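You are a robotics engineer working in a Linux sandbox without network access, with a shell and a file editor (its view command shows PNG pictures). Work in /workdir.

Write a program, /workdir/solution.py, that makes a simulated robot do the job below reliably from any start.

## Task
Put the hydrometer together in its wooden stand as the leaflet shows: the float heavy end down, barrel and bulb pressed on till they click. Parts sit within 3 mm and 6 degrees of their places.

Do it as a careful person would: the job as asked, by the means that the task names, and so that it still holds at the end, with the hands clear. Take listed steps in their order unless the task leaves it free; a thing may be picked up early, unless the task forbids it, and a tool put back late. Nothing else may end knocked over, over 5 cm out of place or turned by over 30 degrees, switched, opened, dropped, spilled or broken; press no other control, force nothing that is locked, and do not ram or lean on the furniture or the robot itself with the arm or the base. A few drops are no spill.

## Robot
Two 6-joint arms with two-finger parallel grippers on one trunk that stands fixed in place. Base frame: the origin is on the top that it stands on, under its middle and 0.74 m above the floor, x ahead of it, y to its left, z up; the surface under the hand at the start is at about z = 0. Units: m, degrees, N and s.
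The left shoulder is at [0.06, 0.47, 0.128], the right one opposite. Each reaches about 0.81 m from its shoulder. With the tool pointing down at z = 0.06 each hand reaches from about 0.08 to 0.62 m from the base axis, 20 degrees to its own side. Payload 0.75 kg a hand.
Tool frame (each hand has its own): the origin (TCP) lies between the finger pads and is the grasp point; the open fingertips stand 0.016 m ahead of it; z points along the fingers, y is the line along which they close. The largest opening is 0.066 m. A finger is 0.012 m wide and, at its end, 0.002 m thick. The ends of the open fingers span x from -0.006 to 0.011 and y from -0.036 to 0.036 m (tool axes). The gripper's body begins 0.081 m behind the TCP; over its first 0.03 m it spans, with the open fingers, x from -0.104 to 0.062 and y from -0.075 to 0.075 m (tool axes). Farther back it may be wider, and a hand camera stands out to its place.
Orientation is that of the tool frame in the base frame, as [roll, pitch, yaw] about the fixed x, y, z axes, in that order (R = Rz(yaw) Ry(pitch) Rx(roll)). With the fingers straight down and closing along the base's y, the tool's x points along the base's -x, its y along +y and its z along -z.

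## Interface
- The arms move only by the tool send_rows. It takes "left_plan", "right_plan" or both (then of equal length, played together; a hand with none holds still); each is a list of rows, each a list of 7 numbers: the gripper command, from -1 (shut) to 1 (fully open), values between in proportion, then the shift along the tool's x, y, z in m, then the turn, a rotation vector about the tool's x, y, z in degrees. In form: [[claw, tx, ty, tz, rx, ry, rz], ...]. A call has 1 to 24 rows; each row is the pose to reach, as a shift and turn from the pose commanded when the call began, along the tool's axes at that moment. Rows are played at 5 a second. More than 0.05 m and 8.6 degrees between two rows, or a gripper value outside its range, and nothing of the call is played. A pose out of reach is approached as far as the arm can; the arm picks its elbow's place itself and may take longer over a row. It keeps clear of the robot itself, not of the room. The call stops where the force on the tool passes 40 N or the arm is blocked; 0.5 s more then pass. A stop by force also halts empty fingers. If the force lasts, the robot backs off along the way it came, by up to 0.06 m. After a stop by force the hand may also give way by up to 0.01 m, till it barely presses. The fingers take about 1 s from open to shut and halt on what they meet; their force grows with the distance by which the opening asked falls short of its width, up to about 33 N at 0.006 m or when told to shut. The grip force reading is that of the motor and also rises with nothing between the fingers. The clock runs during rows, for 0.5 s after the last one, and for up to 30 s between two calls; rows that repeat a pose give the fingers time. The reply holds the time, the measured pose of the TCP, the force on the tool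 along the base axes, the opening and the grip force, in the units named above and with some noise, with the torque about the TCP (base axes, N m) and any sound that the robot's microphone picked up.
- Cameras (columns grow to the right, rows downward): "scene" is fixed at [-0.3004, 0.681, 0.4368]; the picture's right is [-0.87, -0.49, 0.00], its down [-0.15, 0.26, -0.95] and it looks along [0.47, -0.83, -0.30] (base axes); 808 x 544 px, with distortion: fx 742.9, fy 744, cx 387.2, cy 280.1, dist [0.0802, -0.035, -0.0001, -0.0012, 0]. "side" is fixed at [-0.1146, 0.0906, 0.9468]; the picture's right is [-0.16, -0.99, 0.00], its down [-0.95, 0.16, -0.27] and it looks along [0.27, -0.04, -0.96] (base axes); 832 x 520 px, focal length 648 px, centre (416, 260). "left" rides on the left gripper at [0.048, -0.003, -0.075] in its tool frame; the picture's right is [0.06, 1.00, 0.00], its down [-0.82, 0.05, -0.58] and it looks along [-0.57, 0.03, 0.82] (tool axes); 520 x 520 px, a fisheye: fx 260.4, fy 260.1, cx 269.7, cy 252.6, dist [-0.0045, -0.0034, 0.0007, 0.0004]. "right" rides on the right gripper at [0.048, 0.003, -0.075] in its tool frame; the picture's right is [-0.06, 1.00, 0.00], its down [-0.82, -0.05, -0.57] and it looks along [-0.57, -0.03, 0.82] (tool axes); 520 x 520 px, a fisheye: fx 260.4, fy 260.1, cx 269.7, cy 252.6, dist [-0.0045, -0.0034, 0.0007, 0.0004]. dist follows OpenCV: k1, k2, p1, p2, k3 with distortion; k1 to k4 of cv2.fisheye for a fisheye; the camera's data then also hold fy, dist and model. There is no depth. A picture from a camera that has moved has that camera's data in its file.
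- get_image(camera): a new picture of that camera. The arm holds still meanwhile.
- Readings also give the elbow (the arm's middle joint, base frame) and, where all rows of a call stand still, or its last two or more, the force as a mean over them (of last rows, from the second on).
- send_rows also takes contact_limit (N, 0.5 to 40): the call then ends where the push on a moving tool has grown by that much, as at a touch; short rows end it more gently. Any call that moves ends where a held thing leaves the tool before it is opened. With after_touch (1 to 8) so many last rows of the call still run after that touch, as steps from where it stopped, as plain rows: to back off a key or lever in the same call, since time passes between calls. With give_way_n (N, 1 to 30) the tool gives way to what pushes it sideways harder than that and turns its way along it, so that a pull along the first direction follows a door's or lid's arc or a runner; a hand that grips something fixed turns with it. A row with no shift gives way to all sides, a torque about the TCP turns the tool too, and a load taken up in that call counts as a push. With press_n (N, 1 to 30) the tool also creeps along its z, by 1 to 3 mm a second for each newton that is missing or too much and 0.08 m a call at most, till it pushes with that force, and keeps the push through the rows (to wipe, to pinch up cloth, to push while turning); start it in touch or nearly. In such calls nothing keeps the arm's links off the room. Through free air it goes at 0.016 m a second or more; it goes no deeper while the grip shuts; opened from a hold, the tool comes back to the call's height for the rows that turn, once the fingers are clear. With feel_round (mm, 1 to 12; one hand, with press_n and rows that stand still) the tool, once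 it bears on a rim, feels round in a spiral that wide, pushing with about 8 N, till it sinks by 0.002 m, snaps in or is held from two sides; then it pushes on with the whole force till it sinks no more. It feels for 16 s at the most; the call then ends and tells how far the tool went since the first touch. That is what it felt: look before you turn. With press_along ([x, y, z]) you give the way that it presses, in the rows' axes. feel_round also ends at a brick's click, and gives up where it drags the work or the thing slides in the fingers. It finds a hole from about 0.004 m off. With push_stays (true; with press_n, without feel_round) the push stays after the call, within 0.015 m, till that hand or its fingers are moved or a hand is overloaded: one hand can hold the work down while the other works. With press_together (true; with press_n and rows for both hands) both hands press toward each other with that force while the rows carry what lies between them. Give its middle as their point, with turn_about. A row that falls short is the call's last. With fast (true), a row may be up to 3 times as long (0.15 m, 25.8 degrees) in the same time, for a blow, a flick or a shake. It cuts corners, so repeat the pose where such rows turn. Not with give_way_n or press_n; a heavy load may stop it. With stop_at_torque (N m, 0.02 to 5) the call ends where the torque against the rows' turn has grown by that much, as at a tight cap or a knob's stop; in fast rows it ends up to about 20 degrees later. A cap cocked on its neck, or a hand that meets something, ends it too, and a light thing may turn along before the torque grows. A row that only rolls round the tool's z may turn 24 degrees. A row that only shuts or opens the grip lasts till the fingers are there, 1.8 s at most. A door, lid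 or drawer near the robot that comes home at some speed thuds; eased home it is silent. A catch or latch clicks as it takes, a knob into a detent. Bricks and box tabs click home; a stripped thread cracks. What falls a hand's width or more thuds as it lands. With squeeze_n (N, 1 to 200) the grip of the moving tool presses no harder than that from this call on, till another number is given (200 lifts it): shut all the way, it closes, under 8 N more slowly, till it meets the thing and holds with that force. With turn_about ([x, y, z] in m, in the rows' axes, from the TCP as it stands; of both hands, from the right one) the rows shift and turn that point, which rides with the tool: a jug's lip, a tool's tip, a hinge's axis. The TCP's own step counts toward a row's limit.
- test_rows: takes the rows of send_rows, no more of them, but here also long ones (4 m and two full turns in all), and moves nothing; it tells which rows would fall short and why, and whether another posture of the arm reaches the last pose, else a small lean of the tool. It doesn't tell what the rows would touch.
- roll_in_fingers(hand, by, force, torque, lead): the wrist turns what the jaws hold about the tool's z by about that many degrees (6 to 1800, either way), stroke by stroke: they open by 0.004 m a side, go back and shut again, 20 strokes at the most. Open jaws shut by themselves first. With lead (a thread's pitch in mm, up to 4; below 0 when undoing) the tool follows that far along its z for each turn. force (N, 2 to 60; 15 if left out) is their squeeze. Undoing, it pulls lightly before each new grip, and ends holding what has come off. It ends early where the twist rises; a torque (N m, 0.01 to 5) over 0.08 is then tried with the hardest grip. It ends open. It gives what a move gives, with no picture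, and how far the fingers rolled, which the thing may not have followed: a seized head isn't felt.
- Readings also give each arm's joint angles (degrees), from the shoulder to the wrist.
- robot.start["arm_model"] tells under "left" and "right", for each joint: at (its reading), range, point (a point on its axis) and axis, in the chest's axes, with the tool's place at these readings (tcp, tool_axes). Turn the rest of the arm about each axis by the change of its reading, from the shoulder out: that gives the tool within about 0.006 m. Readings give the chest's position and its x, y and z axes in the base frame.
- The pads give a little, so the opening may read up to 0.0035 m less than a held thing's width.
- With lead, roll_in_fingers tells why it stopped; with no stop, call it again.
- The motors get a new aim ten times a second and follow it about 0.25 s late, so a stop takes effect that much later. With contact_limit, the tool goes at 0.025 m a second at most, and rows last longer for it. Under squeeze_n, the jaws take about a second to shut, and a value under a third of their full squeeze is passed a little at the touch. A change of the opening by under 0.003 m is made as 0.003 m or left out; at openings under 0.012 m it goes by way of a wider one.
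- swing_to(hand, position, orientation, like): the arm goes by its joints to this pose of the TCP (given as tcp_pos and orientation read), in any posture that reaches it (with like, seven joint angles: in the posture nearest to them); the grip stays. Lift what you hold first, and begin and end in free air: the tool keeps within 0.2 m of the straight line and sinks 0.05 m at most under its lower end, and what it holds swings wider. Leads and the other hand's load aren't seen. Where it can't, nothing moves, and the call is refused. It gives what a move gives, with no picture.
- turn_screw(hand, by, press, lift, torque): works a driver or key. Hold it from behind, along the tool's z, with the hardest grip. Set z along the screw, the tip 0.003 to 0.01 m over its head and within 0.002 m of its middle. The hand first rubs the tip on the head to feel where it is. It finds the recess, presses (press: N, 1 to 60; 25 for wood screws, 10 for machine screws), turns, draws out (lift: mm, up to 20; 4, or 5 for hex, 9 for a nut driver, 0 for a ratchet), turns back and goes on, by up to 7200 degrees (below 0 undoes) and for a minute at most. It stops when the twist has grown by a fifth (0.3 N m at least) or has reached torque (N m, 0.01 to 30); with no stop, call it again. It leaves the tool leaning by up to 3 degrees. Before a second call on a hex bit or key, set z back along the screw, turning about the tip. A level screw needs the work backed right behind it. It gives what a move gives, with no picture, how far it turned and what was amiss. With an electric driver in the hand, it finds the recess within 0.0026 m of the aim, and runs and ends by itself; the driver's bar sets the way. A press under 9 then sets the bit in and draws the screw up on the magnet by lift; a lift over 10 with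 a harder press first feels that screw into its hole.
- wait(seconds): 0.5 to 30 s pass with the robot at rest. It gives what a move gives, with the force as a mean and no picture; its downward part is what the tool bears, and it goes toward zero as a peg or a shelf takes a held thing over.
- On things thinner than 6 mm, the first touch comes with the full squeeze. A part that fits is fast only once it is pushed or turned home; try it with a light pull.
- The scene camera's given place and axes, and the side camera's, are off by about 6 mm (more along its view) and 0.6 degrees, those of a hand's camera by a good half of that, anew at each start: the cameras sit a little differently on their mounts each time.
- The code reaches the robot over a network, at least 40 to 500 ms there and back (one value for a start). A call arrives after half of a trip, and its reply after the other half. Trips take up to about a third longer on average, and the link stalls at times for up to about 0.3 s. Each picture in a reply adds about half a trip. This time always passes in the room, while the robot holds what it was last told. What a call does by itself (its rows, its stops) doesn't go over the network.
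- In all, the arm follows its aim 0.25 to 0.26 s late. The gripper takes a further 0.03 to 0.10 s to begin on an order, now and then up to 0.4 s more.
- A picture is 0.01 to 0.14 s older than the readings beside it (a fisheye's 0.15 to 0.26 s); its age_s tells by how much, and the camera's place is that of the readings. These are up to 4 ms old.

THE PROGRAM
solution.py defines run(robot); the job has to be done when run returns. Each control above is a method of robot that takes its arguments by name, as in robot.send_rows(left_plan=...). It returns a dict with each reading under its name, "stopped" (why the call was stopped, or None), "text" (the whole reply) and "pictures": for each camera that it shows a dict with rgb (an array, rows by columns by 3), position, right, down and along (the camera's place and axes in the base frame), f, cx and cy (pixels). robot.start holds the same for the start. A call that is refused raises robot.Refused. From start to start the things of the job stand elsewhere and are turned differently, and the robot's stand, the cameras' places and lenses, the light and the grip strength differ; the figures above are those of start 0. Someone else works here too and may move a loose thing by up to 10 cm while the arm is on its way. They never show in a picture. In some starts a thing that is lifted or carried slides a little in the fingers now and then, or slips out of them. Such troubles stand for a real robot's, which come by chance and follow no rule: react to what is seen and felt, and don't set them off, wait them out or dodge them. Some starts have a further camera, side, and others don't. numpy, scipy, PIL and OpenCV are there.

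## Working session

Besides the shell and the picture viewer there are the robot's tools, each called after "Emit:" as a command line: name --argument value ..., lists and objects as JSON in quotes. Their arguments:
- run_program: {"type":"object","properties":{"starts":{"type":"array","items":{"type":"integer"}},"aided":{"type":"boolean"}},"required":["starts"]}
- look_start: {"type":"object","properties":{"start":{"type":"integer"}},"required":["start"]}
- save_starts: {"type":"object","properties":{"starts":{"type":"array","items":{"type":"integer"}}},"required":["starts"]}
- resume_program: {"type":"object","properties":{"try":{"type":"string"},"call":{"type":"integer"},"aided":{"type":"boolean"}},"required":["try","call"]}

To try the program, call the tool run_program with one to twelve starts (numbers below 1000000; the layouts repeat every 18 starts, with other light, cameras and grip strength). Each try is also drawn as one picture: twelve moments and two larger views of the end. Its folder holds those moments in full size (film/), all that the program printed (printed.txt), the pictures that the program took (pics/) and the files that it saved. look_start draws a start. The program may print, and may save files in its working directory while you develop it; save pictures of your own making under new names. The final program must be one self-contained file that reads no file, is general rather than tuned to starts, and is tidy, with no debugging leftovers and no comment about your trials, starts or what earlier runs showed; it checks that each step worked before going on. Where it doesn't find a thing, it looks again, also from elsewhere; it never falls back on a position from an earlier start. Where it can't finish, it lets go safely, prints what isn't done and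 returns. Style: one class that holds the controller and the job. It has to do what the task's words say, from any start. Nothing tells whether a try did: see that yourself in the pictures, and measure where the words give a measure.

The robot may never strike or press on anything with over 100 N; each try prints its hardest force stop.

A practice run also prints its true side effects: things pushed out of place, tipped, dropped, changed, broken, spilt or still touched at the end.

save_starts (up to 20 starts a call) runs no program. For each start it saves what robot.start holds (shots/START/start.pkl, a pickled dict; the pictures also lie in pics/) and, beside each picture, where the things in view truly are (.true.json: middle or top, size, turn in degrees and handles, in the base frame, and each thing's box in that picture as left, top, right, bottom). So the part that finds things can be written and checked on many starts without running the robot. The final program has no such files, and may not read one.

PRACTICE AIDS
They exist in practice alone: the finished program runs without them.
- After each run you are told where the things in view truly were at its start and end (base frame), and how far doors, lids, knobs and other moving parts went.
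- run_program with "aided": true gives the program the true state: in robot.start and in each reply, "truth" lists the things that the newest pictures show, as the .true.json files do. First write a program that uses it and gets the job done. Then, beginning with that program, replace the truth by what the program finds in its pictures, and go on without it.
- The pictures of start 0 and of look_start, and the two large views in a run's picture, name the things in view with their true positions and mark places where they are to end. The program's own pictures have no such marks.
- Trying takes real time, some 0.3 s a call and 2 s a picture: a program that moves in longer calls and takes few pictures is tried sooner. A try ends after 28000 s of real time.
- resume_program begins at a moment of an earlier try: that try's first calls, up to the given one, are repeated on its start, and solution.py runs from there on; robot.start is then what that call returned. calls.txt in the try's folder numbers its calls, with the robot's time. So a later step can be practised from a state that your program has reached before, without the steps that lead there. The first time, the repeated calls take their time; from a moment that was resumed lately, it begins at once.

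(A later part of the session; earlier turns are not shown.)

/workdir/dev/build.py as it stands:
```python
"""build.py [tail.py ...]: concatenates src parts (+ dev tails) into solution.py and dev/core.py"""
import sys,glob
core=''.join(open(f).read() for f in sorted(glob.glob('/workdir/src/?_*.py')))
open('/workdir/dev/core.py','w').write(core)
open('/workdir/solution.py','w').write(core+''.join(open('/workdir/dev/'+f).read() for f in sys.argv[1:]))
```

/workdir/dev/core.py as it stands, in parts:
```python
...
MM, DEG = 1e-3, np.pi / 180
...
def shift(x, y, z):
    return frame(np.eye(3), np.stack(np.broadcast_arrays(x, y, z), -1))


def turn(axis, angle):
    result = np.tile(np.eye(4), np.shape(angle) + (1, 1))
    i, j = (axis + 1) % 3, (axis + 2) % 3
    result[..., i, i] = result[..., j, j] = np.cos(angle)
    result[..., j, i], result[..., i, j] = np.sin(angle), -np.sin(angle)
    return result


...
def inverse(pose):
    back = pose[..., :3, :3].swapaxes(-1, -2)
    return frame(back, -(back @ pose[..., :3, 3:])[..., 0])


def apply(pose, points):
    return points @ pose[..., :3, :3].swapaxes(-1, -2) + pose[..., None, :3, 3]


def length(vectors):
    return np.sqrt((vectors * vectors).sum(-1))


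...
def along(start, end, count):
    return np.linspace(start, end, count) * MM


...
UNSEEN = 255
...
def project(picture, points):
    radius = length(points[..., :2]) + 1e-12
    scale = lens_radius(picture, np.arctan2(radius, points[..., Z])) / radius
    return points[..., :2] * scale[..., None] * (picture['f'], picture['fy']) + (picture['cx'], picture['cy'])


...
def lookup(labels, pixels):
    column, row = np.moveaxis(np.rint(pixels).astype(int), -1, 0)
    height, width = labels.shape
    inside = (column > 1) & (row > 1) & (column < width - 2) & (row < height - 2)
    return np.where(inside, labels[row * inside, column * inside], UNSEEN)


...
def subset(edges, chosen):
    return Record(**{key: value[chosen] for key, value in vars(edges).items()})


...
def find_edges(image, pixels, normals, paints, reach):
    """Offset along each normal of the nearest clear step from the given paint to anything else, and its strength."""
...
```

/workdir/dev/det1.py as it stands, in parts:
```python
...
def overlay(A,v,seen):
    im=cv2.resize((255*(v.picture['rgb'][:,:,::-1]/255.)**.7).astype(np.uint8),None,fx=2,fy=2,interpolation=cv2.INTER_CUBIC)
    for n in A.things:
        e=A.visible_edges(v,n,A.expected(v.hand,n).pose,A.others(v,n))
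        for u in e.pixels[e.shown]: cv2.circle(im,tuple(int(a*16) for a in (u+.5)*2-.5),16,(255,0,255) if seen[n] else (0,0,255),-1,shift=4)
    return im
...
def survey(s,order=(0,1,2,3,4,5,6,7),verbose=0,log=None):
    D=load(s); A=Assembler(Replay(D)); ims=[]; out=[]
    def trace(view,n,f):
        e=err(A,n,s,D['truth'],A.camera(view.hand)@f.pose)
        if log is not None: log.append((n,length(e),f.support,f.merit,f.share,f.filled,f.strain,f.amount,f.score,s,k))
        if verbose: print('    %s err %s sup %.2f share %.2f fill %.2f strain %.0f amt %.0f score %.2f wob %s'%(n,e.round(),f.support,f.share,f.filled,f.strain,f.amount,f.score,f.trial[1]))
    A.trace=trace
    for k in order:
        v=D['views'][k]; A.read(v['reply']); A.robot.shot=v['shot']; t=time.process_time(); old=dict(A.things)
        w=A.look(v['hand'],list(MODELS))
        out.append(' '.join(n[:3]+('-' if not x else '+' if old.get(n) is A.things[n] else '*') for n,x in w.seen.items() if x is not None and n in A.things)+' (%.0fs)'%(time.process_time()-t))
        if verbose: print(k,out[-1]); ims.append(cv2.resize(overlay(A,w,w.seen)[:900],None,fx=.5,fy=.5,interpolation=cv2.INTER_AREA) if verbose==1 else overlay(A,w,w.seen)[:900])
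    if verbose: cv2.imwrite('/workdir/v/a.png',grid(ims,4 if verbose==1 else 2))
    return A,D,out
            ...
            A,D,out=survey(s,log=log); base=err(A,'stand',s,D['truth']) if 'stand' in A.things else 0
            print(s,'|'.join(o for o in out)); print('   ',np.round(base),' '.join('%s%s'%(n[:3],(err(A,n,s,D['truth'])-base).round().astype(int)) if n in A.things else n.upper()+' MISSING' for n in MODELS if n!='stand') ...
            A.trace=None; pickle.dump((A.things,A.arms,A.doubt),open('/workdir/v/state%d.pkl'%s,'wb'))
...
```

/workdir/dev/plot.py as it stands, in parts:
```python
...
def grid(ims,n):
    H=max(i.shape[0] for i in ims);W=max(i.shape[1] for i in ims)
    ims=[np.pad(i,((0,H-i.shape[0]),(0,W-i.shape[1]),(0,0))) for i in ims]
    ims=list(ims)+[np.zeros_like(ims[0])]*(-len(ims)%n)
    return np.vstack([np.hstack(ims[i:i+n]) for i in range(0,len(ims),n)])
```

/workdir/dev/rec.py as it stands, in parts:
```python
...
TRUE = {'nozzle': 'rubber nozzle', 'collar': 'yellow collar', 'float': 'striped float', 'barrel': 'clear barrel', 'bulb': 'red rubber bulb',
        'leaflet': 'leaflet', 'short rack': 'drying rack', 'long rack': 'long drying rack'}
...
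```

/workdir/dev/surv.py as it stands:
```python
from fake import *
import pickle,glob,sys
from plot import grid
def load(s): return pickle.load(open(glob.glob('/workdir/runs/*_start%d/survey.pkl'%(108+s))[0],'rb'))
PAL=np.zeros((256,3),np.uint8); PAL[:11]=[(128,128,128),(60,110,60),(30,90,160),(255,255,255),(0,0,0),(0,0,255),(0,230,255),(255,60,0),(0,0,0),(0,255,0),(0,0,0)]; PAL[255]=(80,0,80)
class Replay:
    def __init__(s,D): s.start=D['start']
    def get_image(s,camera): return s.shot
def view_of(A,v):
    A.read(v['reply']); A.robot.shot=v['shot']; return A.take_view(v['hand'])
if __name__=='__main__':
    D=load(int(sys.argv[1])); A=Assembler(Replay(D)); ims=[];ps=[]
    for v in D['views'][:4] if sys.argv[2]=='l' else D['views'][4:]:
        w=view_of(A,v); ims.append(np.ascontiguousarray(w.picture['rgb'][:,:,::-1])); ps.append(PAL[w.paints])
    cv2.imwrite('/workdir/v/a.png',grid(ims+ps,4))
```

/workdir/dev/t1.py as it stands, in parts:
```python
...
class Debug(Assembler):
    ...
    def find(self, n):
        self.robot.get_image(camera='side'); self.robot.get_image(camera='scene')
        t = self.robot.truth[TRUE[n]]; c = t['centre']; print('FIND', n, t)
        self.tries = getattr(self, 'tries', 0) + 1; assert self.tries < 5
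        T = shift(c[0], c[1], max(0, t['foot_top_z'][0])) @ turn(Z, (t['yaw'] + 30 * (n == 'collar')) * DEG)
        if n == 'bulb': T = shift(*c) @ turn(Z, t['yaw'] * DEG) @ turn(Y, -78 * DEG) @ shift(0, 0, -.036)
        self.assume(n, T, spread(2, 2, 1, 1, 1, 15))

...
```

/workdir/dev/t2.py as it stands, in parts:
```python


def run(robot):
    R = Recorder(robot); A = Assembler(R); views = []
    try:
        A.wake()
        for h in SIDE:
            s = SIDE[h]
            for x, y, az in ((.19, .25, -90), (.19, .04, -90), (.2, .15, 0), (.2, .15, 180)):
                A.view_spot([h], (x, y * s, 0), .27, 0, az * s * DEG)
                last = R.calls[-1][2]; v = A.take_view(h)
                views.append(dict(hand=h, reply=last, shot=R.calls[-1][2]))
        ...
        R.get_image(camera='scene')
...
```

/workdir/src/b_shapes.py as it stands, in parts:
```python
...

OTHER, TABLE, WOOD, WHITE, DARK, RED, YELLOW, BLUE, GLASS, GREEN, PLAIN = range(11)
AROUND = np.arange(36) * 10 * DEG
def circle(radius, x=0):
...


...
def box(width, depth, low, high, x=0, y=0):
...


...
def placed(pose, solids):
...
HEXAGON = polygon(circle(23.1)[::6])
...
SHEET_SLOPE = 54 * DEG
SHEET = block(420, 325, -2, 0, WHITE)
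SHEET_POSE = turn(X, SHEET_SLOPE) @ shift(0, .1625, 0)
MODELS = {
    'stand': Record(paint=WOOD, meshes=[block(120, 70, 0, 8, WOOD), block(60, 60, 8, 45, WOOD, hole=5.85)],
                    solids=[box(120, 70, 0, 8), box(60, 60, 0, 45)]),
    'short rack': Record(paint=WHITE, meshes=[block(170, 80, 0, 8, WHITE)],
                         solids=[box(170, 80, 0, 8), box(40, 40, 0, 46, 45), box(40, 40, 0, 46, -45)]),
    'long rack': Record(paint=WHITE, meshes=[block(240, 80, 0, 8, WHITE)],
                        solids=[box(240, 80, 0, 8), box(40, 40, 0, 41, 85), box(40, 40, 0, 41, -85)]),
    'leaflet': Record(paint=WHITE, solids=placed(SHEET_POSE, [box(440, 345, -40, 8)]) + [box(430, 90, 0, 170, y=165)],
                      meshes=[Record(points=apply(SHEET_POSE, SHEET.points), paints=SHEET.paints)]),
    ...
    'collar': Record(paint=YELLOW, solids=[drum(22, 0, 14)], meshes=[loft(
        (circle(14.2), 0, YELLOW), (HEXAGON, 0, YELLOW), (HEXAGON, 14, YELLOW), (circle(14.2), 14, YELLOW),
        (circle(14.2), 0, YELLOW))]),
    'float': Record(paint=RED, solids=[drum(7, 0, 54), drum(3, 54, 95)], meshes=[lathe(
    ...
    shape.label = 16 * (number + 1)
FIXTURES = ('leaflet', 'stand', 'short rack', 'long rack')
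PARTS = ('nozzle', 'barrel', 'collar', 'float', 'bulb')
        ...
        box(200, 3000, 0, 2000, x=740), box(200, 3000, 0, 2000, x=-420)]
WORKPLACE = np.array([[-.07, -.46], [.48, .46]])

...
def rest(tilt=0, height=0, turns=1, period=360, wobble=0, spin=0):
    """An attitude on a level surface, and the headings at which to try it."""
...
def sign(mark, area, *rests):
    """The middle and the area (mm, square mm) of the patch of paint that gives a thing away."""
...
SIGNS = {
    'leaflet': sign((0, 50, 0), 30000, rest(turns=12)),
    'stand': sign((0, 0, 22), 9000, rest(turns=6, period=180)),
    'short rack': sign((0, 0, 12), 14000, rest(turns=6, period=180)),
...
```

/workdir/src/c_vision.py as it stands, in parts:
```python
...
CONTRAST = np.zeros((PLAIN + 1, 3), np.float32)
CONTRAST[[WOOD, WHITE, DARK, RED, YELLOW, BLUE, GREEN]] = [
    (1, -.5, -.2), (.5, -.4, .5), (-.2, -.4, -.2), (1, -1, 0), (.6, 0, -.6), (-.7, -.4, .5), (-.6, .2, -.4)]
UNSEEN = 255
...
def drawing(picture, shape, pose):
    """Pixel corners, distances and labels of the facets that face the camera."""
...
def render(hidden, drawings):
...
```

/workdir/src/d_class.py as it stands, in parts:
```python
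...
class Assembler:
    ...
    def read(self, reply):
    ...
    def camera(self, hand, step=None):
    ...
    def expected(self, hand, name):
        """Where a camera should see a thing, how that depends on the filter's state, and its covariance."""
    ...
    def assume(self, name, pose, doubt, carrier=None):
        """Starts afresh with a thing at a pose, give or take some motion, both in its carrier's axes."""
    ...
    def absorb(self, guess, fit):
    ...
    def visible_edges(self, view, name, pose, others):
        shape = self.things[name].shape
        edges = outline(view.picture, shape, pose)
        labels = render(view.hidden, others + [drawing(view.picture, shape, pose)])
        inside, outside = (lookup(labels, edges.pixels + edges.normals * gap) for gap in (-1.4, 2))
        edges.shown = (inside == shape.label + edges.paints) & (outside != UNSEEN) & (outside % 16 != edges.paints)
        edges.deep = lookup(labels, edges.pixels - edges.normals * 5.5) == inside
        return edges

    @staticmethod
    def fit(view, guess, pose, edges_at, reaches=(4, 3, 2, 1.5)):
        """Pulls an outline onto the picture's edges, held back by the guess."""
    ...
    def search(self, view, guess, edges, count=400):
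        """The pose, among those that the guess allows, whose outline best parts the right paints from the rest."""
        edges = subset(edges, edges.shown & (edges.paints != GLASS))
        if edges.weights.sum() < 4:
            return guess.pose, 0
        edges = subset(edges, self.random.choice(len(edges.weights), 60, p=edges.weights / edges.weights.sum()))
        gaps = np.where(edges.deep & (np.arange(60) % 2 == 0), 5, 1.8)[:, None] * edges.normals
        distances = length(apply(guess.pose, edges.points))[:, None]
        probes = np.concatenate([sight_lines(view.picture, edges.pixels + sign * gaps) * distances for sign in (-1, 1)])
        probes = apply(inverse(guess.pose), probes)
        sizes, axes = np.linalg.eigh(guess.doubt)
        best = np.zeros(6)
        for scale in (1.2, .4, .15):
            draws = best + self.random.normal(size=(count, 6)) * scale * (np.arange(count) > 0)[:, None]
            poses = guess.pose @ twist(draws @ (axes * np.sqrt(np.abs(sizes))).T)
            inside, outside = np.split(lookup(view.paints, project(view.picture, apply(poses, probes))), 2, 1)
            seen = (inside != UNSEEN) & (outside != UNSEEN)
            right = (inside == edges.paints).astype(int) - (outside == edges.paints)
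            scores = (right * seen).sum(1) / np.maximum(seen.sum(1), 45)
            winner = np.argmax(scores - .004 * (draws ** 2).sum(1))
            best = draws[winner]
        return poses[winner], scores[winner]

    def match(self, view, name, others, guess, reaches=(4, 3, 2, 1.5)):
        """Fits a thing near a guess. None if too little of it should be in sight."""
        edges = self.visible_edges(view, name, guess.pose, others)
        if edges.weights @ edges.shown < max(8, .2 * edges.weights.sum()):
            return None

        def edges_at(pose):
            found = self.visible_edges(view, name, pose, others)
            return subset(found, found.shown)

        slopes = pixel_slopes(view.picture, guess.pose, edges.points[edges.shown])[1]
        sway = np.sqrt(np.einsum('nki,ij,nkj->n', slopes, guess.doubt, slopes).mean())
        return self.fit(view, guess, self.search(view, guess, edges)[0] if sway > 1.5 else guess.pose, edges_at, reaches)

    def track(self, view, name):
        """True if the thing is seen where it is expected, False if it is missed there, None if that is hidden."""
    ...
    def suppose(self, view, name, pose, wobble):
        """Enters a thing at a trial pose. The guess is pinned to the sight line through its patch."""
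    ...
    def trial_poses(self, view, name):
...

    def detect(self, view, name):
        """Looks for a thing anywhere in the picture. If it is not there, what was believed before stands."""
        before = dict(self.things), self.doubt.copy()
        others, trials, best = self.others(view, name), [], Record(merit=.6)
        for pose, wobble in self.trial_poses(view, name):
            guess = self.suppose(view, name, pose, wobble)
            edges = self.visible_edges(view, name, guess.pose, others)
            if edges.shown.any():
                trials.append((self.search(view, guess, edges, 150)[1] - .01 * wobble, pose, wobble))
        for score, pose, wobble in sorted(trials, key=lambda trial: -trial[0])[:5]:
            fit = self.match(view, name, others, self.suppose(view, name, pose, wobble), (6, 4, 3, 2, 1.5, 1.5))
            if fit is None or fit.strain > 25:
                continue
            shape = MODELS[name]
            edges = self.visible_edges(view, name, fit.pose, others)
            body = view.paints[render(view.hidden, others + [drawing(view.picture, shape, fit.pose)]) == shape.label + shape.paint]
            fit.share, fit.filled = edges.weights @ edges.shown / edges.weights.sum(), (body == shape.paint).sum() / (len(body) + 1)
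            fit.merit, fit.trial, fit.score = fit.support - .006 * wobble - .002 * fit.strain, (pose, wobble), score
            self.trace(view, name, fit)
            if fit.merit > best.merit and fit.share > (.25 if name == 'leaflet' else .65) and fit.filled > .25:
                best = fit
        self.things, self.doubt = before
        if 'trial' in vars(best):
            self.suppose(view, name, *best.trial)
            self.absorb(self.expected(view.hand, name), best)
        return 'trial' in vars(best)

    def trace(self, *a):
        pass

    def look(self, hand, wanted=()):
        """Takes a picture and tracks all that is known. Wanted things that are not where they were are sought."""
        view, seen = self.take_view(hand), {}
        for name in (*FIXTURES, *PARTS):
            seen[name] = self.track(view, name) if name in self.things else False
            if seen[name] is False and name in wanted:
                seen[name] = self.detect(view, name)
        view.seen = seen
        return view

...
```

View /workdir/v/a.png

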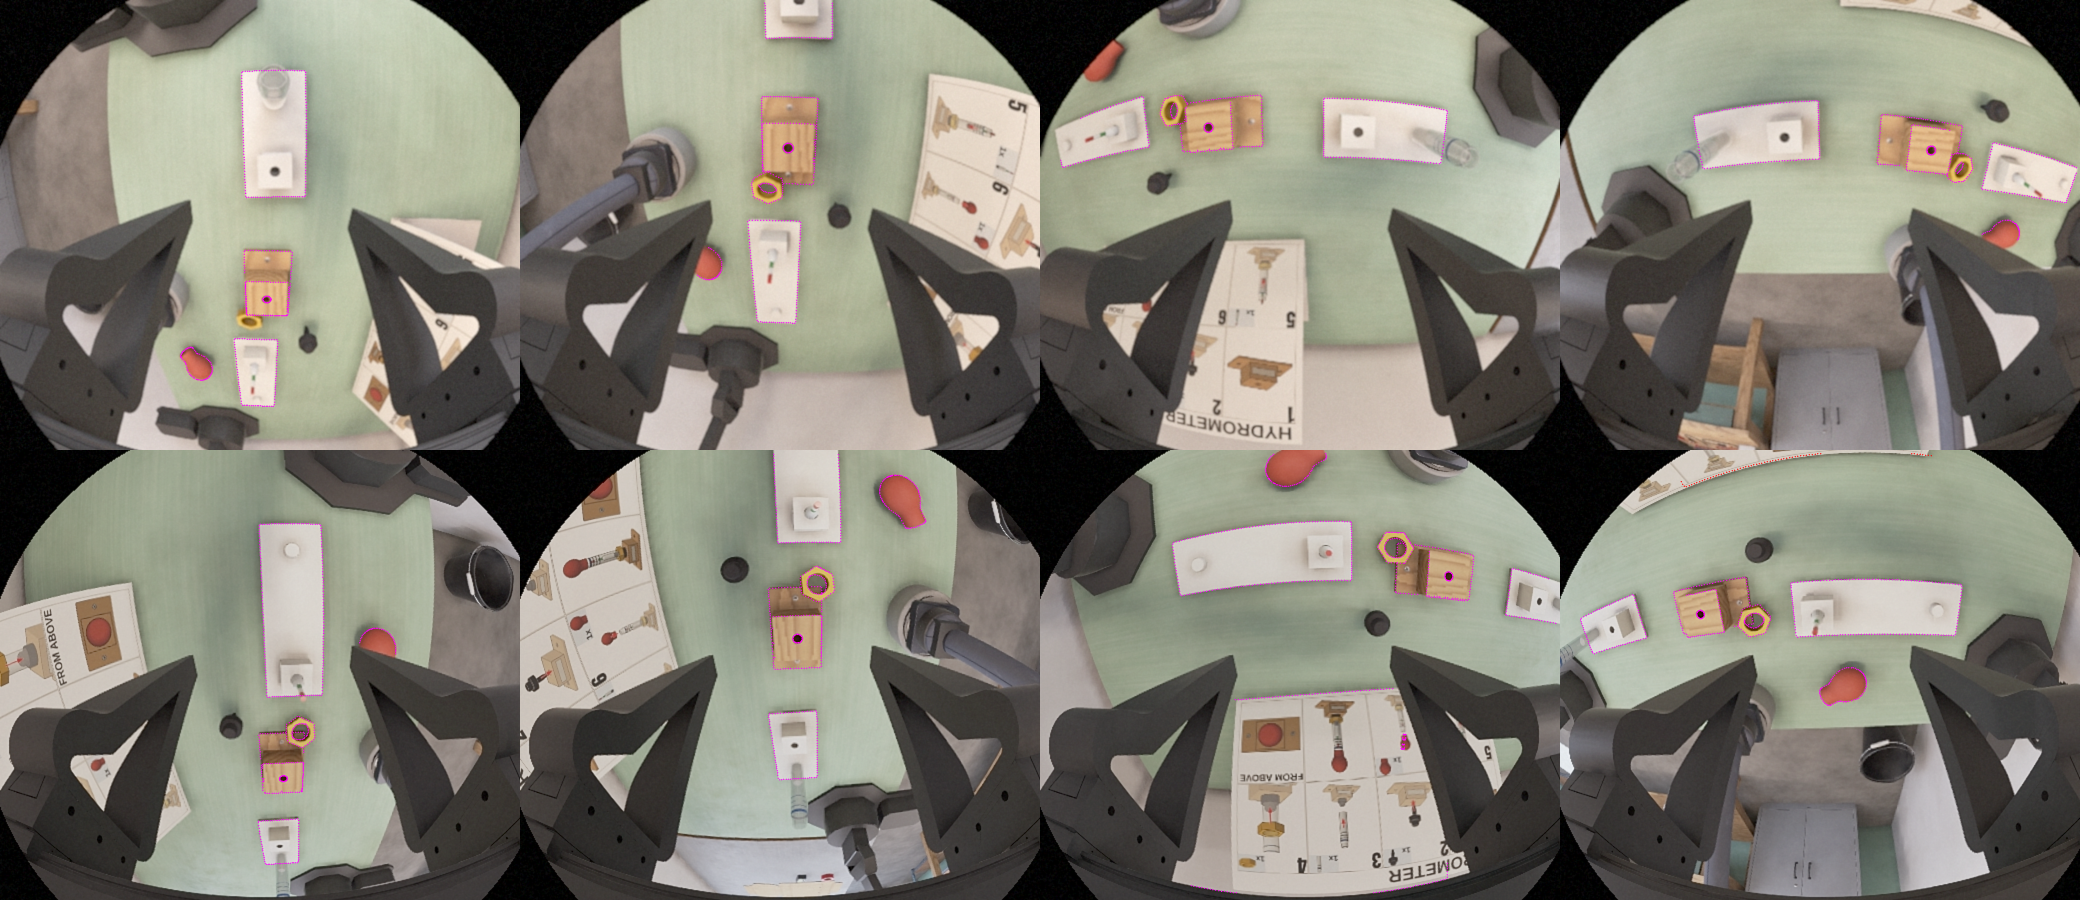

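```bash
cd /workdir; python - <<'E'
p='/workdir/src/b_shapes.py'; s=open(p).read()
s=s.replace("FIXTURES = ('leaflet', 'stand', 'short rack', 'long rack')","FIXTURES = ('stand', 'short rack', 'long rack')")
s=s.replace("    'leaflet': sign((0, 50, 0), 30000, rest(turns=12)),\n","")
s=s.replace("WORKPLACE = np.array([[-.07, -.46], [.48, .46]])","WORKPLACE = np.array([[-.08, -.46], [.46, .46]])")
s=s.replace('''SHEET_POSE = turn(X, SHEET_SLOPE) @ shift(0, .1625, 0)
''','''SHEET_POSE = turn(X, SHEET_SLOPE) @ shift(0, .1625, 0)
ON_SHEET = apply(turn(X, SHEET_SLOPE), np.array([(x, y, 0) for x in along(-198, 198, 8) for y in along(12, 150, 3)]))
OFF_SHEET = np.r_[along((-198, -12, 0), (198, -12, 0), 8), along((225, 0, 0), (225, 60, 0), 3),
                  along((-225, 0, 0), (-225, 60, 0), 3)]
''')
s=s.replace("solids=placed(SHEET_POSE, [box(440, 345, -40, 8)]) + [box(430, 90, 0, 170, y=165)]","solids=placed(SHEET_POSE, [box(460, 345, -40, 10)]) + [box(450, 90, 0, 170, y=165)]")
open(p,'w').write(s)

p='/workdir/src/d_class.py'; s=open(p).read()
s=s.replace('''        edges.deep = lookup(labels, edges.pixels - edges.normals * 5.5) == inside
        return edges
''','''        edges.deep = lookup(labels, edges.pixels - edges.normals * 5.5) == inside
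        edges.covered = (inside > 0) & (inside // 16 != shape.label // 16) | (outside == UNSEEN)
        edges.bare = lookup(labels, edges.pixels + edges.normals * 6) == 0
        return edges
''')
s=s.replace('''        if edges.weights @ edges.shown < max(8, .2 * edges.weights.sum()):
            return None
''','''        if edges.weights @ edges.shown < max(8, .3 * edges.weights @ edges.covered):
            return None
''')
a=s.index("    def detect(self, view, name):"); b=s.index("    def trace(self")
s=s[:a]+'''    def convincing(self, view, name, fit, others):
        """Most of the thing is in sight, it has its paint, and it is not a drawing on white paper."""
        edges = self.visible_edges(view, name, fit.pose, others)
        fit.share = (edges.weights @ edges.shown) / (edges.weights @ (edges.shown | edges.covered) + 1)
        painted = subset(edges, edges.shown & (edges.paints == MODELS[name].paint))
        fit.filled = (lookup(view.paints, painted.pixels - painted.normals * 2) == painted.paints).sum() / (len(painted.paints) + 1)
        around = lookup(view.paints, edges.pixels + edges.normals * 6)[edges.shown & edges.bare]
        fit.paper = (around == WHITE).sum() / (len(around) + 15)
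        return fit.amount > 14 and fit.strain < 25 and fit.share > .7 and fit.paper < .3 and fit.filled > (.4 if name not in ('barrel', 'float') else -1)

    def detect(self, view, name):
        """Looks for a thing anywhere in the picture. If it is not there, what was believed before stands."""
        before = dict(self.things), self.doubt.copy()
        others, trials, finds = self.others(view, name), [], []
        for pose, wobble in self.trial_poses(view, name):
            guess = self.suppose(view, name, pose, wobble)
            edges = self.visible_edges(view, name, guess.pose, others)
            trials.append((self.search(view, guess, edges, 150)[1] - .01 * wobble, pose, wobble))
        for score, pose, wobble in sorted(trials, key=lambda trial: -trial[0])[:6]:
            fit = self.match(view, name, others, self.suppose(view, name, pose, wobble), (6, 4, 3, 2, 1.5, 1.5))
            if fit and fit.amount:
                fit.merit, fit.trial, fit.score = fit.support - .008 * wobble - .002 * fit.strain, (pose, wobble), score
                fit.ok = self.convincing(view, name, fit, others)
                self.trace(view, name, fit)
                if fit.ok and fit.merit > .65:
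                    finds.append((fit.merit, fit, pose, wobble))
        self.things, self.doubt = before
        if finds:
            _, fit, pose, wobble = max(finds, key=lambda find: find[0])
            self.suppose(view, name, pose, wobble)
            self.absorb(self.expected(view.hand, name), fit)
        return bool(finds)

    def locate_leaflet(self, views):
        """Finds the leaflet, if it stands in front where the arms pass, as a sloping white sheet in all views."""
        best = np.array([.35, 0, -90 * DEG])
        for scale in (1, .3, .1):
            draws = best + self.random.uniform(-1, 1, (2000, 3)) * scale * (.13, .3, 45 * DEG)
            poses = shift(draws[:, X], draws[:, Y], 0) @ turn(Z, draws[:, 2])
            on, off = (np.hstack([lookup(view.paints, project(view.picture, apply(inverse(view.camera) @ poses, probes)))
                                  for view in views]) for probes in (ON_SHEET, OFF_SHEET))
            sheets = (on == WHITE).sum(1) - 3 * (on == TABLE).sum(1)
            winner = np.argmax(sheets - 3 * (off == WHITE).sum(1) + (off == TABLE).sum(1))
            best = draws[winner]
        self.sheets = sheets[winner]
        if sheets[winner] > 0:
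            self.assume('leaflet', poses[winner], np.zeros(6))

'''+s[b:]
s=s.replace('''        view.seen = seen
''','''        view.seen, view.camera = seen, self.camera(hand)
''')
open(p,'w').write(s)

p='/workdir/dev/det1.py'; s=open(p).read()
s=s.replace("w=A.look(v['hand'],list(MODELS))","w=A.look(v['hand'],(*FIXTURES,'nozzle','collar','bulb')); ws.append(w)\n        if k==order[-1]: A.locate_leaflet(ws)").replace("ims=[]; out=[]","ims=[]; out=[]; ws=[]")
s=s.replace("if seen[n] else","if seen.get(n) else").replace("f.score,s,k))","f.score,s,k,f.paper,f.ok))").replace("'coltilt %.0f/%s'%(","'sheets %d coltilt %.0f/%s'%(A.sheets,")
s=s.replace("for n in MODELS if n!='stand')","for n in MODELS if n not in ('stand','barrel','float'))").replace("(%.0fs)","%.0fs")
open(p,'w').write(s)
E
python dev/build.py rec.py t2.py; cd dev; export OMP_NUM_THREADS=1 OPENBLAS_NUM_THREADS=1; (python det1.py 0 > ../v/o0.txt 2>&1 & python det1.py 1 > ../v/o1.txt 2>&1; wait); cat ../v/o0.txt ../v/o1.txt | grep -v '^[0-9]'; cat ../v/o0.txt ../v/o1.txt | grep '^[0-9]' | sed 's/[a-z]*+ //g'
```

```text
    [4. 0. 0.] sho[-4  1  0] lon[ 5 -1  0] lea[6 4 0] noz[ 0 -1  0] col[ 3 -3  1] bul[3 1 1] sheets 71 coltilt 5/0
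    [ 0. -5.  0.] sho[-3  1  0] lon[4 0 0] lea[438  50   0] noz[ 1 -2  1] col[ 0  3 -2] bul[ 3 -1  0] sheets 16 coltilt 21/0
    [  2. -10.   0.] sho[10  4  0] lon[-13  -3   0] lea[  1 -15   0] noz[ 3  5 -4] col[-19   4   0] bul[-9  8 -1] sheets 57 coltilt 0/0
    [ 7. -1.  0.] sho[-4  0  0] lon[5 1 0] lea[-5  5  0] noz[-2  1  0] col[ 2 -2  3] bul[ 3 -2  1] sheets 85 coltilt 4/0
    [-10.  -5.   0.] sho[-1  0  0] lon[2 0 0] lea[ 426 -325    0] noz[0 0 0] col[1 0 2] bul[1 2 0] sheets 33 coltilt 1/0
    [1. 3. 0.] sho[1 1 0] lon[-2  0  0] lea[-5  0  0] noz[2 3 0] col[-1 -1  4] bul[-2  1  0] sheets 98 coltilt 3/0
    [11.  0.  0.] sho[-6  4  0] lon[ 6 -3  0] lea[-9  2  0] noz[-8 -4  0] col[2 0 1] bul[6 2 2] sheets 64 coltilt 23/23
    [2. 1. 0.] sho[-3  1  0] lon[3 1 0] lea[-2  0  0] noz[-1 -1  0] col[ 4 -3  1] bul[ 0 -1  1] sheets 76 coltilt 0/0
    [ 2. -1.  0.] sho[1 1 0] lon[-2 -1  0] lea[ -3 -10   0] noz[1 1 0] col[-1 -2  1] bul[-1  1  1] sheets 66 coltilt 22/21
    [ 2. -2.  0.] sho[0 1 0] lon[0 0 0] lea[-2 -3  0] noz[ 0 -1  0] col[0 0 2] bul[-1  0  0] sheets 66 coltilt 17/16
    [-7.  0.  0.] sho[ 1 -1  0] lon[-1  1  0] lea[446 396   0] noz[2 0 0] col[0 3 1] bul[-1  0  1] sheets 39 coltilt 19/18
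    [3. 4. 0.] sho[-2  0  0] lon[1 0 0] lea[ 0 -8  0] noz[-1  0  0] col[ 0 -1  2] bul[1 1 1] sheets 60 coltilt 2/0
    [ 6. -5.  0.] sho[-20 454   0] lon[3 1 0] lea[ 436 -132    0] noz[ 1 -1  1] col[ 1 -1  8] bul[4 1 0] sheets 16 coltilt 25/12
    [2. 3. 0.] sho[2 2 0] lon[-3  0  0] lea[ -2 -14   0] noz[-1  1  1] col[-1 -2  3] bul[-5 -2  1] sheets 77 coltilt 2/0
    [ 7. 10.  0.] sho[-5  0  0] lon[4 0 0] lea[-5 -7  0] noz[-2 -2 -1] col[3 2 3] bul[ 4 -3  0] sheets 84 coltilt 3/0
    [-5. -3.  0.] sho[2 2 0] lon[-3 -1  0] lea[ 6 11  0] noz[2 0 0] col[-2 -2  2] bul[-2 -1  0] sheets 66 coltilt 19/18
    [-5. -1.  0.] sho[7 2 0] lon[-7  0  0] lea[ -5 -11   0] noz[-3  3  0] col[-5 -3  2] bul[-8  4  0] sheets 79 coltilt 2/0
    [ 7. 21.  0.] sho[  4 -14   0] lon[ 16 -13   0] lea[3 7 0] noz[  8 -11   1] col[ 14 -18   0] bul[ 10 -15   1] sheets 81 coltilt 3/0
0 sta* sho* lon* noz* col* bul* 3s|0s|0s|0s|0s|0s|0s|0s
2 sta* sho* lon* noz* col* bul* 3s|0s|0s|0s|col- 0s|col* 1s|0s|0s
4 sta* sho* lon* noz* col* bul* 4s|noz* 1s|0s|0s|noz* 1s|0s|0s|0s
6 sta* sho* lon* noz* col* bul* 4s|0s|0s|0s|0s|0s|0s|0s
8 sta* sho* lon* noz* col* bul* 4s|0s|0s|0s|0s|0s|0s|0s
10 sta* sho* lon* noz* col* bul* 4s|0s|0s|0s|0s|noz- 1s|0s|0s
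12 sta* sho* lon* noz* bul* 3s|col* 1s|0s|0s|0s|0s|0s|0s
14 sta* sho* lon* noz* col* bul* 4s|0s|0s|0s|0s|0s|0s|0s
16 sta* sho* lon* noz* col* bul* 3s|0s|0s|0s|0s|0s|0s|0s
1 sta* sho* lon* noz* col* bul* 2s|0s|0s|0s|0s|0s|0s|0s
3 sta* sho* lon* noz* col* 3s|bul* 1s|0s|0s|noz* 1s|0s|0s|0s
5 sta* sho* lon* col* bul* 3s|noz* 1s|0s|0s|0s|0s|0s|0s
7 sta* sho* lon* noz* col* bul* 3s|0s|0s|0s|0s|0s|0s|0s
9 sta* sho* lon* noz* col* bul* 3s|0s|0s|0s|0s|0s|0s|0s
11 sta* sho* lon* col* bul* 3s|noz* 1s|0s|0s|0s|0s|0s|0s
13 sta* sho* lon* noz* col* bul* 3s|0s|0s|0s|0s|0s|0s|0s
15 sta* sho* lon* noz* col* bul* 4s|0s|0s|0s|0s|0s|0s|0s
17 sta* sho* lon* noz* col* bul* 3s|0s|0s|0s|0s|0s|0s|0s
```

```bash
cd /workdir; python - <<'E'
p='/workdir/src/b_shapes.py'; s=open(p).read()
s=s.replace("FIXTURES = ('stand', 'short rack', 'long rack')","FIXTURES = ('stand', 'long rack', 'short rack')")
open(p,'w').write(s)
E
python dev/build.py rec.py t2.py; cd dev; export OMP_NUM_THREADS=1 OPENBLAS_NUM_THREADS=1; cat > det2.py <<'E'
from det1 import *
crops=[]
for s in (0,6,10,9,2,7):
    A,D,out=survey(s)
    for k in (1,4,5,7):
        v=D['views'][k]; w=view_of(A,v)
        for n in FIXTURES: A.track(w,n)
        t=D['truth'][TRUE['collar']]; n='collar'
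        g=A.expected(w.hand,n); e=A.visible_edges(w,n,g.pose,A.others(w,n)); e=subset(e,e.shown)
        if len(e.pixels)<10: continue
        off,st=find_edges(w.image,e.pixels,e.normals,e.paints,2); r=length(e.points[:,:2])
        print(s,k,'d %.2f'%length(g.pose[:3,3]),'z %.1f'%(A.pose(n)[2,3]/MM),'outer %.2f inner %.2f'%(np.median(off[r>.017]),np.median(off[r<.017]) if (r<.017).any() else 0),'st %.0f'%np.median(st))
        c=e.pixels.mean(0).round().astype(int); im=np.pad(w.picture['rgb'][:,:,::-1],((40,40),(40,40),(0,0)))[c[1]+10:c[1]+70,c[0]+10:c[0]+70]
        im=cv2.resize(im,None,fx=5,fy=5,interpolation=cv2.INTER_CUBIC)
        for u in e.pixels: cv2.circle(im,tuple(int(a*16) for a in (u-c+30+.5)*5-.5),16,(255,0,255),-1,shift=4)
        cv2.putText(im,'%d/%d'%(s,k),(5,20),0,.6,(0,0,0),2); crops.append(im)
cv2.imwrite('/workdir/v/a.png',grid(crops,6))
E
python det2.py
```

```text
0 1 d 0.46 z 1.4 outer 0.04 inner 0.10 st 23
0 4 d 0.37 z 1.4 outer -0.50 inner 0.19 st 22
0 5 d 0.37 z 1.4 outer -0.34 inner 0.25 st 21
0 7 d 0.39 z 1.4 outer -0.18 inner 0.14 st 21
6 5 d 0.38 z 0.9 outer -0.14 inner 0.14 st 23
6 7 d 0.41 z 0.9 outer -0.29 inner 0.49 st 22
10 1 d 0.43 z 3.1 outer -0.02 inner -0.02 st 21
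10 4 d 0.35 z 3.1 outer -0.36 inner 0.08 st 23
10 5 d 0.35 z 3.2 outer -0.29 inner -0.12 st 21
10 7 d 0.34 z 3.2 outer -0.01 inner 0.41 st 23
9 1 d 0.39 z 2.7 outer -0.15 inner -0.00 st 24
9 4 d 0.38 z 2.7 outer -0.48 inner 0.31 st 22
9 5 d 0.35 z 2.7 outer -0.10 inner 0.34 st 20
9 7 d 0.35 z 2.6 outer -0.11 inner 0.29 st 23
2 1 d 0.35 z 2.0 outer -2.25 inner -2.73 st 1
2 4 d 0.44 z 2.0 outer 0.85 inner -0.84 st 19
2 5 d 0.36 z 2.0 outer -0.44 inner -0.75 st 13
2 7 d 0.41 z 2.0 outer 0.34 inner 0.34 st 16
7 1 d 0.37 z 12.0 outer -0.48 inner -3.00 st 15
7 4 d 0.37 z 12.0 outer -0.89 inner 0.50 st 19
7 5 d 0.33 z 12.0 outer -0.55 inner -0.50 st 21
7 7 d 0.35 z 12.0 outer -0.23 inner 0.86 st 22
```

View /workdir/v/a.png

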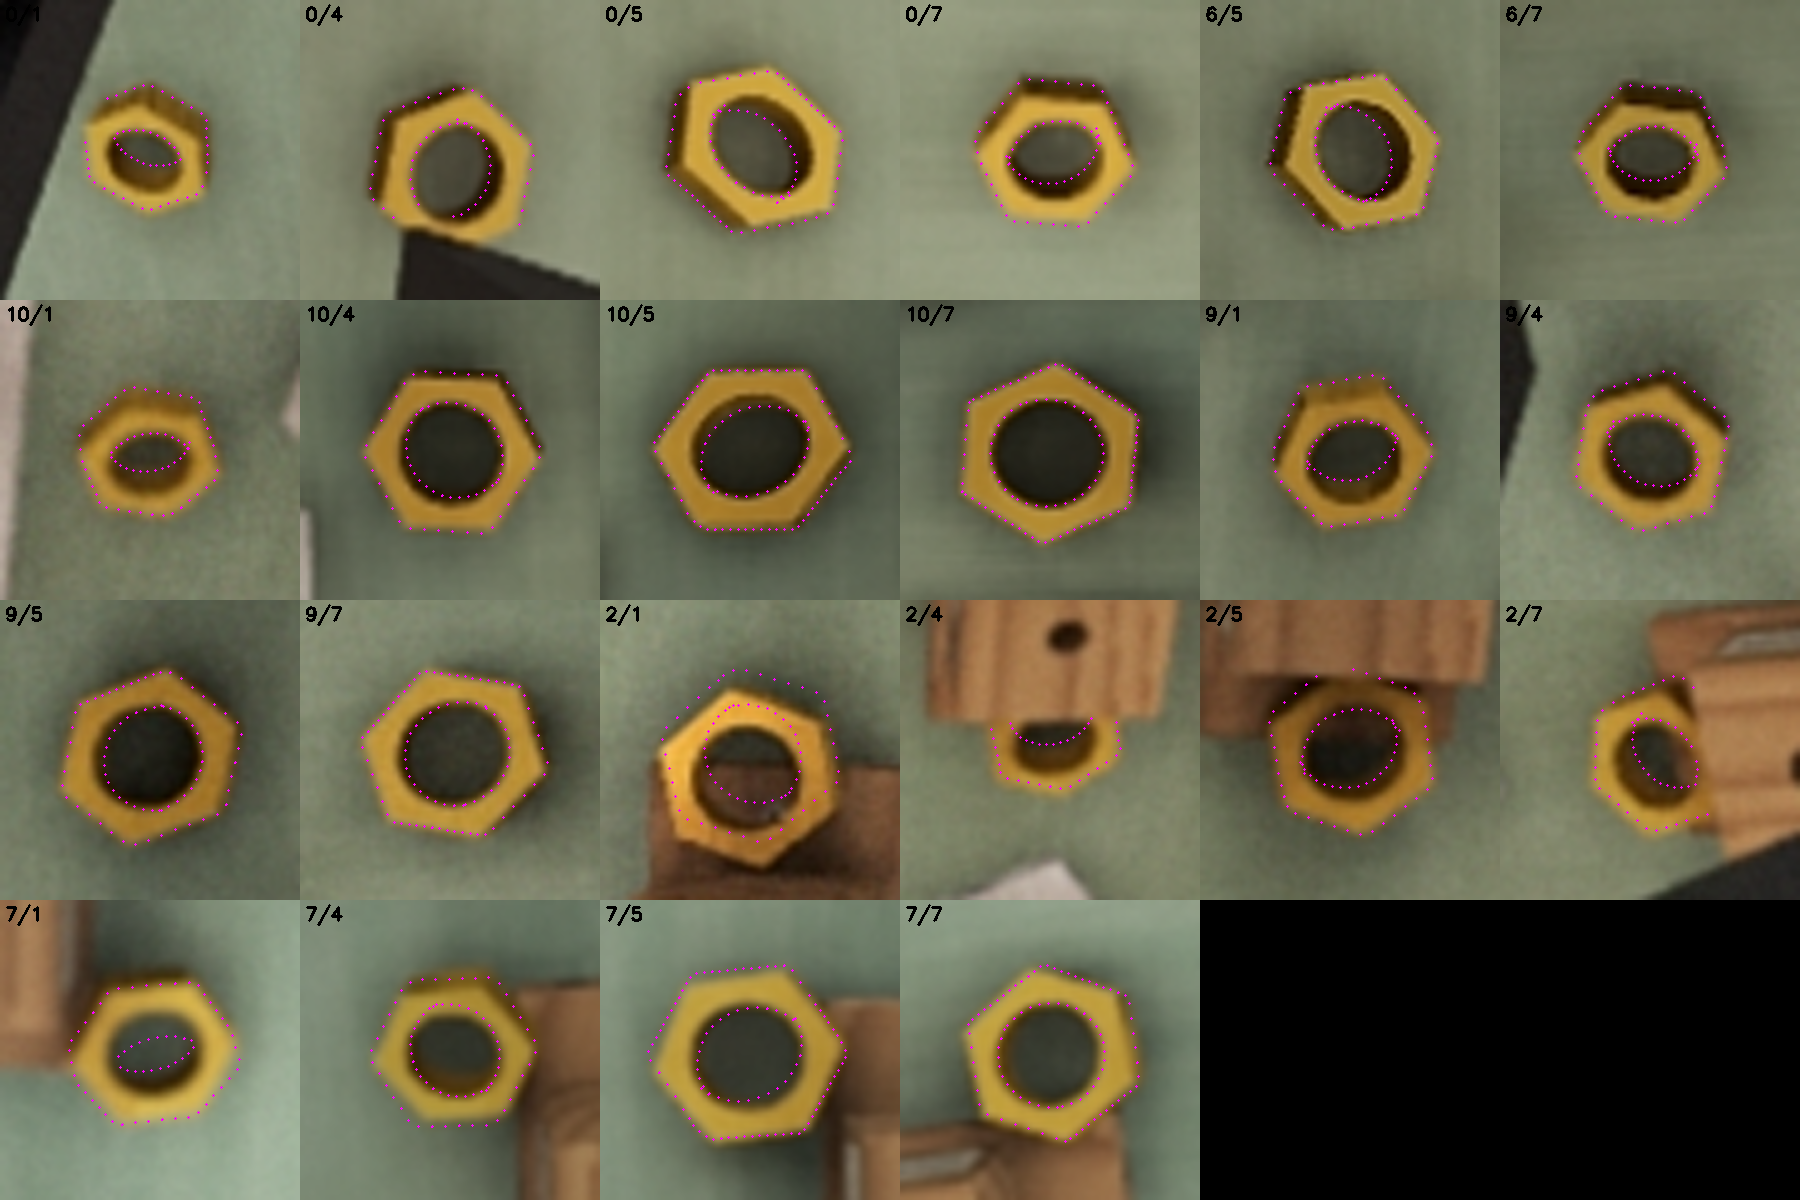

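```bash
cd /workdir; python - <<'E'
p='/workdir/src/b_shapes.py'; s=open(p).read()
s=s.replace("OTHER, TABLE, WOOD, WHITE, DARK, RED, YELLOW, BLUE, GLASS, GREEN, PLAIN = range(11)","OTHER, TABLE, WOOD, WHITE, DARK, RED, YELLOW, BLUE, GLASS, GREEN, OCHRE, PLAIN = range(12)")
s=s.replace('''(HEXAGON, 0, YELLOW), (HEXAGON, 14, YELLOW), (circle(14.2), 14, YELLOW),
        (circle(14.2), 0, YELLOW))''','''(HEXAGON, 0, OCHRE), (HEXAGON, 14, YELLOW), (circle(14.2), 14, OCHRE),
        (circle(14.2), 0, OCHRE))''')
open(p,'w').write(s)
p='/workdir/src/c_vision.py'; s=open(p).read()
s=s.replace('''CONTRAST[[WOOD, WHITE, DARK, RED, YELLOW, BLUE, GREEN]] = [
    (1, -.5, -.2), (.5, -.4, .5), (-.2, -.4, -.2), (1, -1, 0), (.6, 0, -.6), (-.7, -.4, .5), (-.6, .2, -.4)]''','''CONTRAST[[WOOD, WHITE, DARK, RED]] = (1, -.5, -.2), (.5, -.4, .5), (-.2, -.4, -.2), (1, -1, 0)
CONTRAST[[YELLOW, OCHRE, BLUE, GREEN]] = (.6, .1, -.5), (.1, -.1, -.7), (-.7, -.4, .5), (-.6, .2, -.4)''')
open(p,'w').write(s)
p='/workdir/src/d_class.py'; s=open(p).read()
s=s.replace('''            right = (inside == edges.paints).astype(int) - (outside == edges.paints)''','''            right = (inside == paints).astype(int) - (outside == paints)''')
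s=s.replace('''        sizes, axes = np.linalg.eigh(guess.doubt)
''','''        paints = np.where(edges.paints == OCHRE, YELLOW, edges.paints)
        sizes, axes = np.linalg.eigh(guess.doubt)
''')
s=s.replace("if fit.ok and fit.merit > .65:","if fit.ok and fit.merit > (.8 if name in FIXTURES else .65):")
s=s.replace('''        self.sheets = sheets[winner]
        if sheets[winner] > 0:''','''        self.sheets = sheets[winner]
        shown = np.hstack([view.paints[render(view.hidden, [drawing(view.picture, MODELS['leaflet'], inverse(view.camera) @ poses[winner])]) % 16 == WHITE] for view in views])
        self.red = (shown == RED).sum(), len(shown)
        if sheets[winner] > 0 and (shown == RED).sum() > 100:''')
open(p,'w').write(s)
p='/workdir/dev/det1.py'; s=open(p).read()
s=s.replace("'sheets %d coltilt %.0f/%s'%(A.sheets,","'sheets %d %s coltilt %.0f/%s'%(A.sheets,np.array(A.red),")
open(p,'w').write(s)
p='/workdir/dev/surv.py'; s=open(p).read()
open(p,'w').write(s)
E
python dev/build.py rec.py t2.py; cd dev; export OMP_NUM_THREADS=1 OPENBLAS_NUM_THREADS=1; (python det1.py 0 > ../v/o0.txt 2>&1 & python det1.py 1 > ../v/o1.txt 2>&1; wait); cat ../v/o0.txt ../v/o1.txt | grep -v '^[0-9]'; cat ../v/o0.txt ../v/o1.txt | grep '^[0-9]' | sed 's/[a-z]*+ //g'
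```

```text
    [4. 0. 0.] sho[-3  1  0] lon[ 4 -1  0] lea[1 2 0] noz[ 0 -1  0] col[ 3 -3  0] bul[3 1 1] sheets 73 [  2667 134927] coltilt 0/0
    [-3. -6.  0.] sho[-3  1  0] lon[4 0 0] LEAFLET MISSING noz[ 1 -2  1] col[1 0 1] bul[ 3 -1  1] sheets 10 [     0 131953] coltilt 1/0
    [ 5. -8.  0.] sho[0 1 0] lon[ 0 -1  0] lea[ 0 -3  0] noz[ 0  0 -1] col[-1 -1  1] bul[-1  0  0] sheets 58 [ 1841 98692] coltilt 0/0
    [ 6. -2.  0.] sho[-5 -1  0] lon[6 1 0] lea[-5  5  0] noz[-3  2  0] col[ 3 -3  2] bul[ 4 -2  1] sheets 85 [  3736 158701] coltilt 2/0
    [-9. -6.  0.] sho[0 0 0] lon[1 0 0] LEAFLET MISSING noz[0 0 0] col[1 0 1] bul[0 1 0] sheets 36 [    0 85601] coltilt 0/0
    [-0. -0.  0.] sho[  75 -348    0] lon[-3  0  0] lea[ 2 13  0] noz[2 3 0] col[-2 -2  1] bul[-3  1  0] sheets 89 [  3074 172347] coltilt 2/0
    [11.  0.  0.] sho[-6  4  0] lon[ 6 -3  0] lea[-8  6  0] noz[-8 -4  0] col[2 0 1] bul[6 2 2] sheets 66 [  1914 112126] coltilt 22/23
    [3. 2. 0.] sho[-4  1  0] lon[3 1 0] lea[ 1 -3  0] noz[-1 -1  0] col[ 4 -2  1] bul[ 1 -2  1] sheets 75 [  2991 144229] coltilt 0/0
    [ 1. -2.  0.] sho[2 1 0] lon[-2 -1  0] lea[ -5 -11   0] noz[2 1 0] col[-1 -3  0] bul[-2  1  1] sheets 68 [  1715 113678] coltilt 22/21
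    [5. 2. 0.] sho[ -26 -429    0] lon[ 2 -1  0] lea[ 2 -6  0] noz[ 1 -1  0] col[1 0 0] bul[ 1 -1  0] sheets 63 [  1966 116554] coltilt 16/16
    [-11.  -0.   0.] sho[ 0 -1  0] lon[0 1 0] LEAFLET MISSING noz[ 2 -1  0] col[0 2 2] bul[-1  0  1] sheets 13 [     0 133534] coltilt 19/18
    [3. 4. 0.] sho[-2  0  0] lon[1 0 0] lea[ 1 -6  0] noz[-1  0  0] col[ 1 -1  2] bul[1 1 1] sheets 60 [  1529 108422] coltilt 1/0
    [ 5. -4.  0.] sho[-3  1  0] lon[4 1 0] LEAFLET MISSING noz[ 1 -1  1] col[-1 -1  3] bul[5 0 1] sheets 31 [    0 78537] coltilt 12/12
    [2. 1. 0.] sho[3 2 0] lon[-4  0  0] lea[ -5 -11   0] noz[-1  1  1] col[-2 -2  1] bul[-6 -2  1] sheets 79 [  2634 146438] coltilt 0/0
    [8. 8. 0.] sho[-5  0  0] lon[ 5 -1  0] lea[-3 -5  0] noz[-2 -2 -1] col[3 1 1] bul[ 4 -3  0] sheets 83 [  2091 134998] coltilt 0/0
    [-5. -4.  0.] sho[3 3 0] lon[-3 -1  0] lea[ 6 12  0] noz[2 0 0] col[-2 -2  2] bul[-3 -1  0] sheets 64 [  3094 118048] coltilt 18/18
    [-4.  1.  0.] sho[  -7 -465    0] lon[-7  0  0] lea[-6 -7  0] noz[-3  3  0] col[-5 -3  1] bul[-9  4 -1] sheets 80 [  3429 146191] coltilt 0/0
    [ 7. 21.  0.] sho[  0 -18   0] lon[ 22 -12   0] lea[3 5 0] noz[  5 -10   1] col[ 19 -22   1] bul[ 10 -17   1] sheets 81 [  2122 146273] coltilt 0/0
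0 sta* lon* sho* noz* col* bul* 4s|0s|0s|0s|0s|0s|0s|0s
2 sta* lon* sho* noz* col* bul* 3s|0s|0s|0s|0s|0s|0s|0s
4 lon* sho* noz* col* bul* 3s|sta* noz* 1s|0s|0s|0s|0s|0s|0s
6 sta* lon* sho* noz* col* bul* 4s|0s|0s|0s|0s|0s|0s|0s
8 sta* lon* sho* noz* col* bul* 3s|0s|0s|0s|0s|0s|0s|0s
10 sta* lon* sho* noz* col* bul* 3s|0s|0s|0s|0s|noz- 1s|0s|0s
12 sta* lon* sho* noz* col* bul* 3s|0s|0s|0s|0s|0s|0s|0s
14 sta* lon* sho* noz* col* bul* 3s|0s|0s|0s|0s|0s|0s|0s
16 sta* lon* sho* noz* bul* 2s|0s|0s|0s|0s|0s|col* 0s|0s
1 sta* lon* sho* noz* col* bul* 2s|0s|0s|0s|0s|0s|0s|0s
3 sta* lon* sho* noz* col* 3s|bul* 1s|0s|0s|0s|0s|0s|col- 1s
5 sta* lon* sho* col* bul* 2s|noz* 1s|0s|0s|0s|0s|0s|0s
7 sta* lon* sho* noz* col* bul* 3s|0s|0s|0s|0s|0s|0s|0s
9 sta* lon* sho* noz* col* bul* 3s|0s|0s|0s|0s|0s|0s|0s
11 sta* lon* sho* col* bul* 3s|noz* 1s|0s|0s|0s|0s|0s|0s
13 sta* lon* sho* noz* col* bul* 3s|0s|0s|0s|0s|0s|0s|0s
15 sta* lon* sho* noz* col* bul* 4s|0s|0s|0s|0s|0s|0s|0s
17 sta* lon* sho* noz* col* bul* 2s|0s|0s|0s|0s|0s|0s|0s
```

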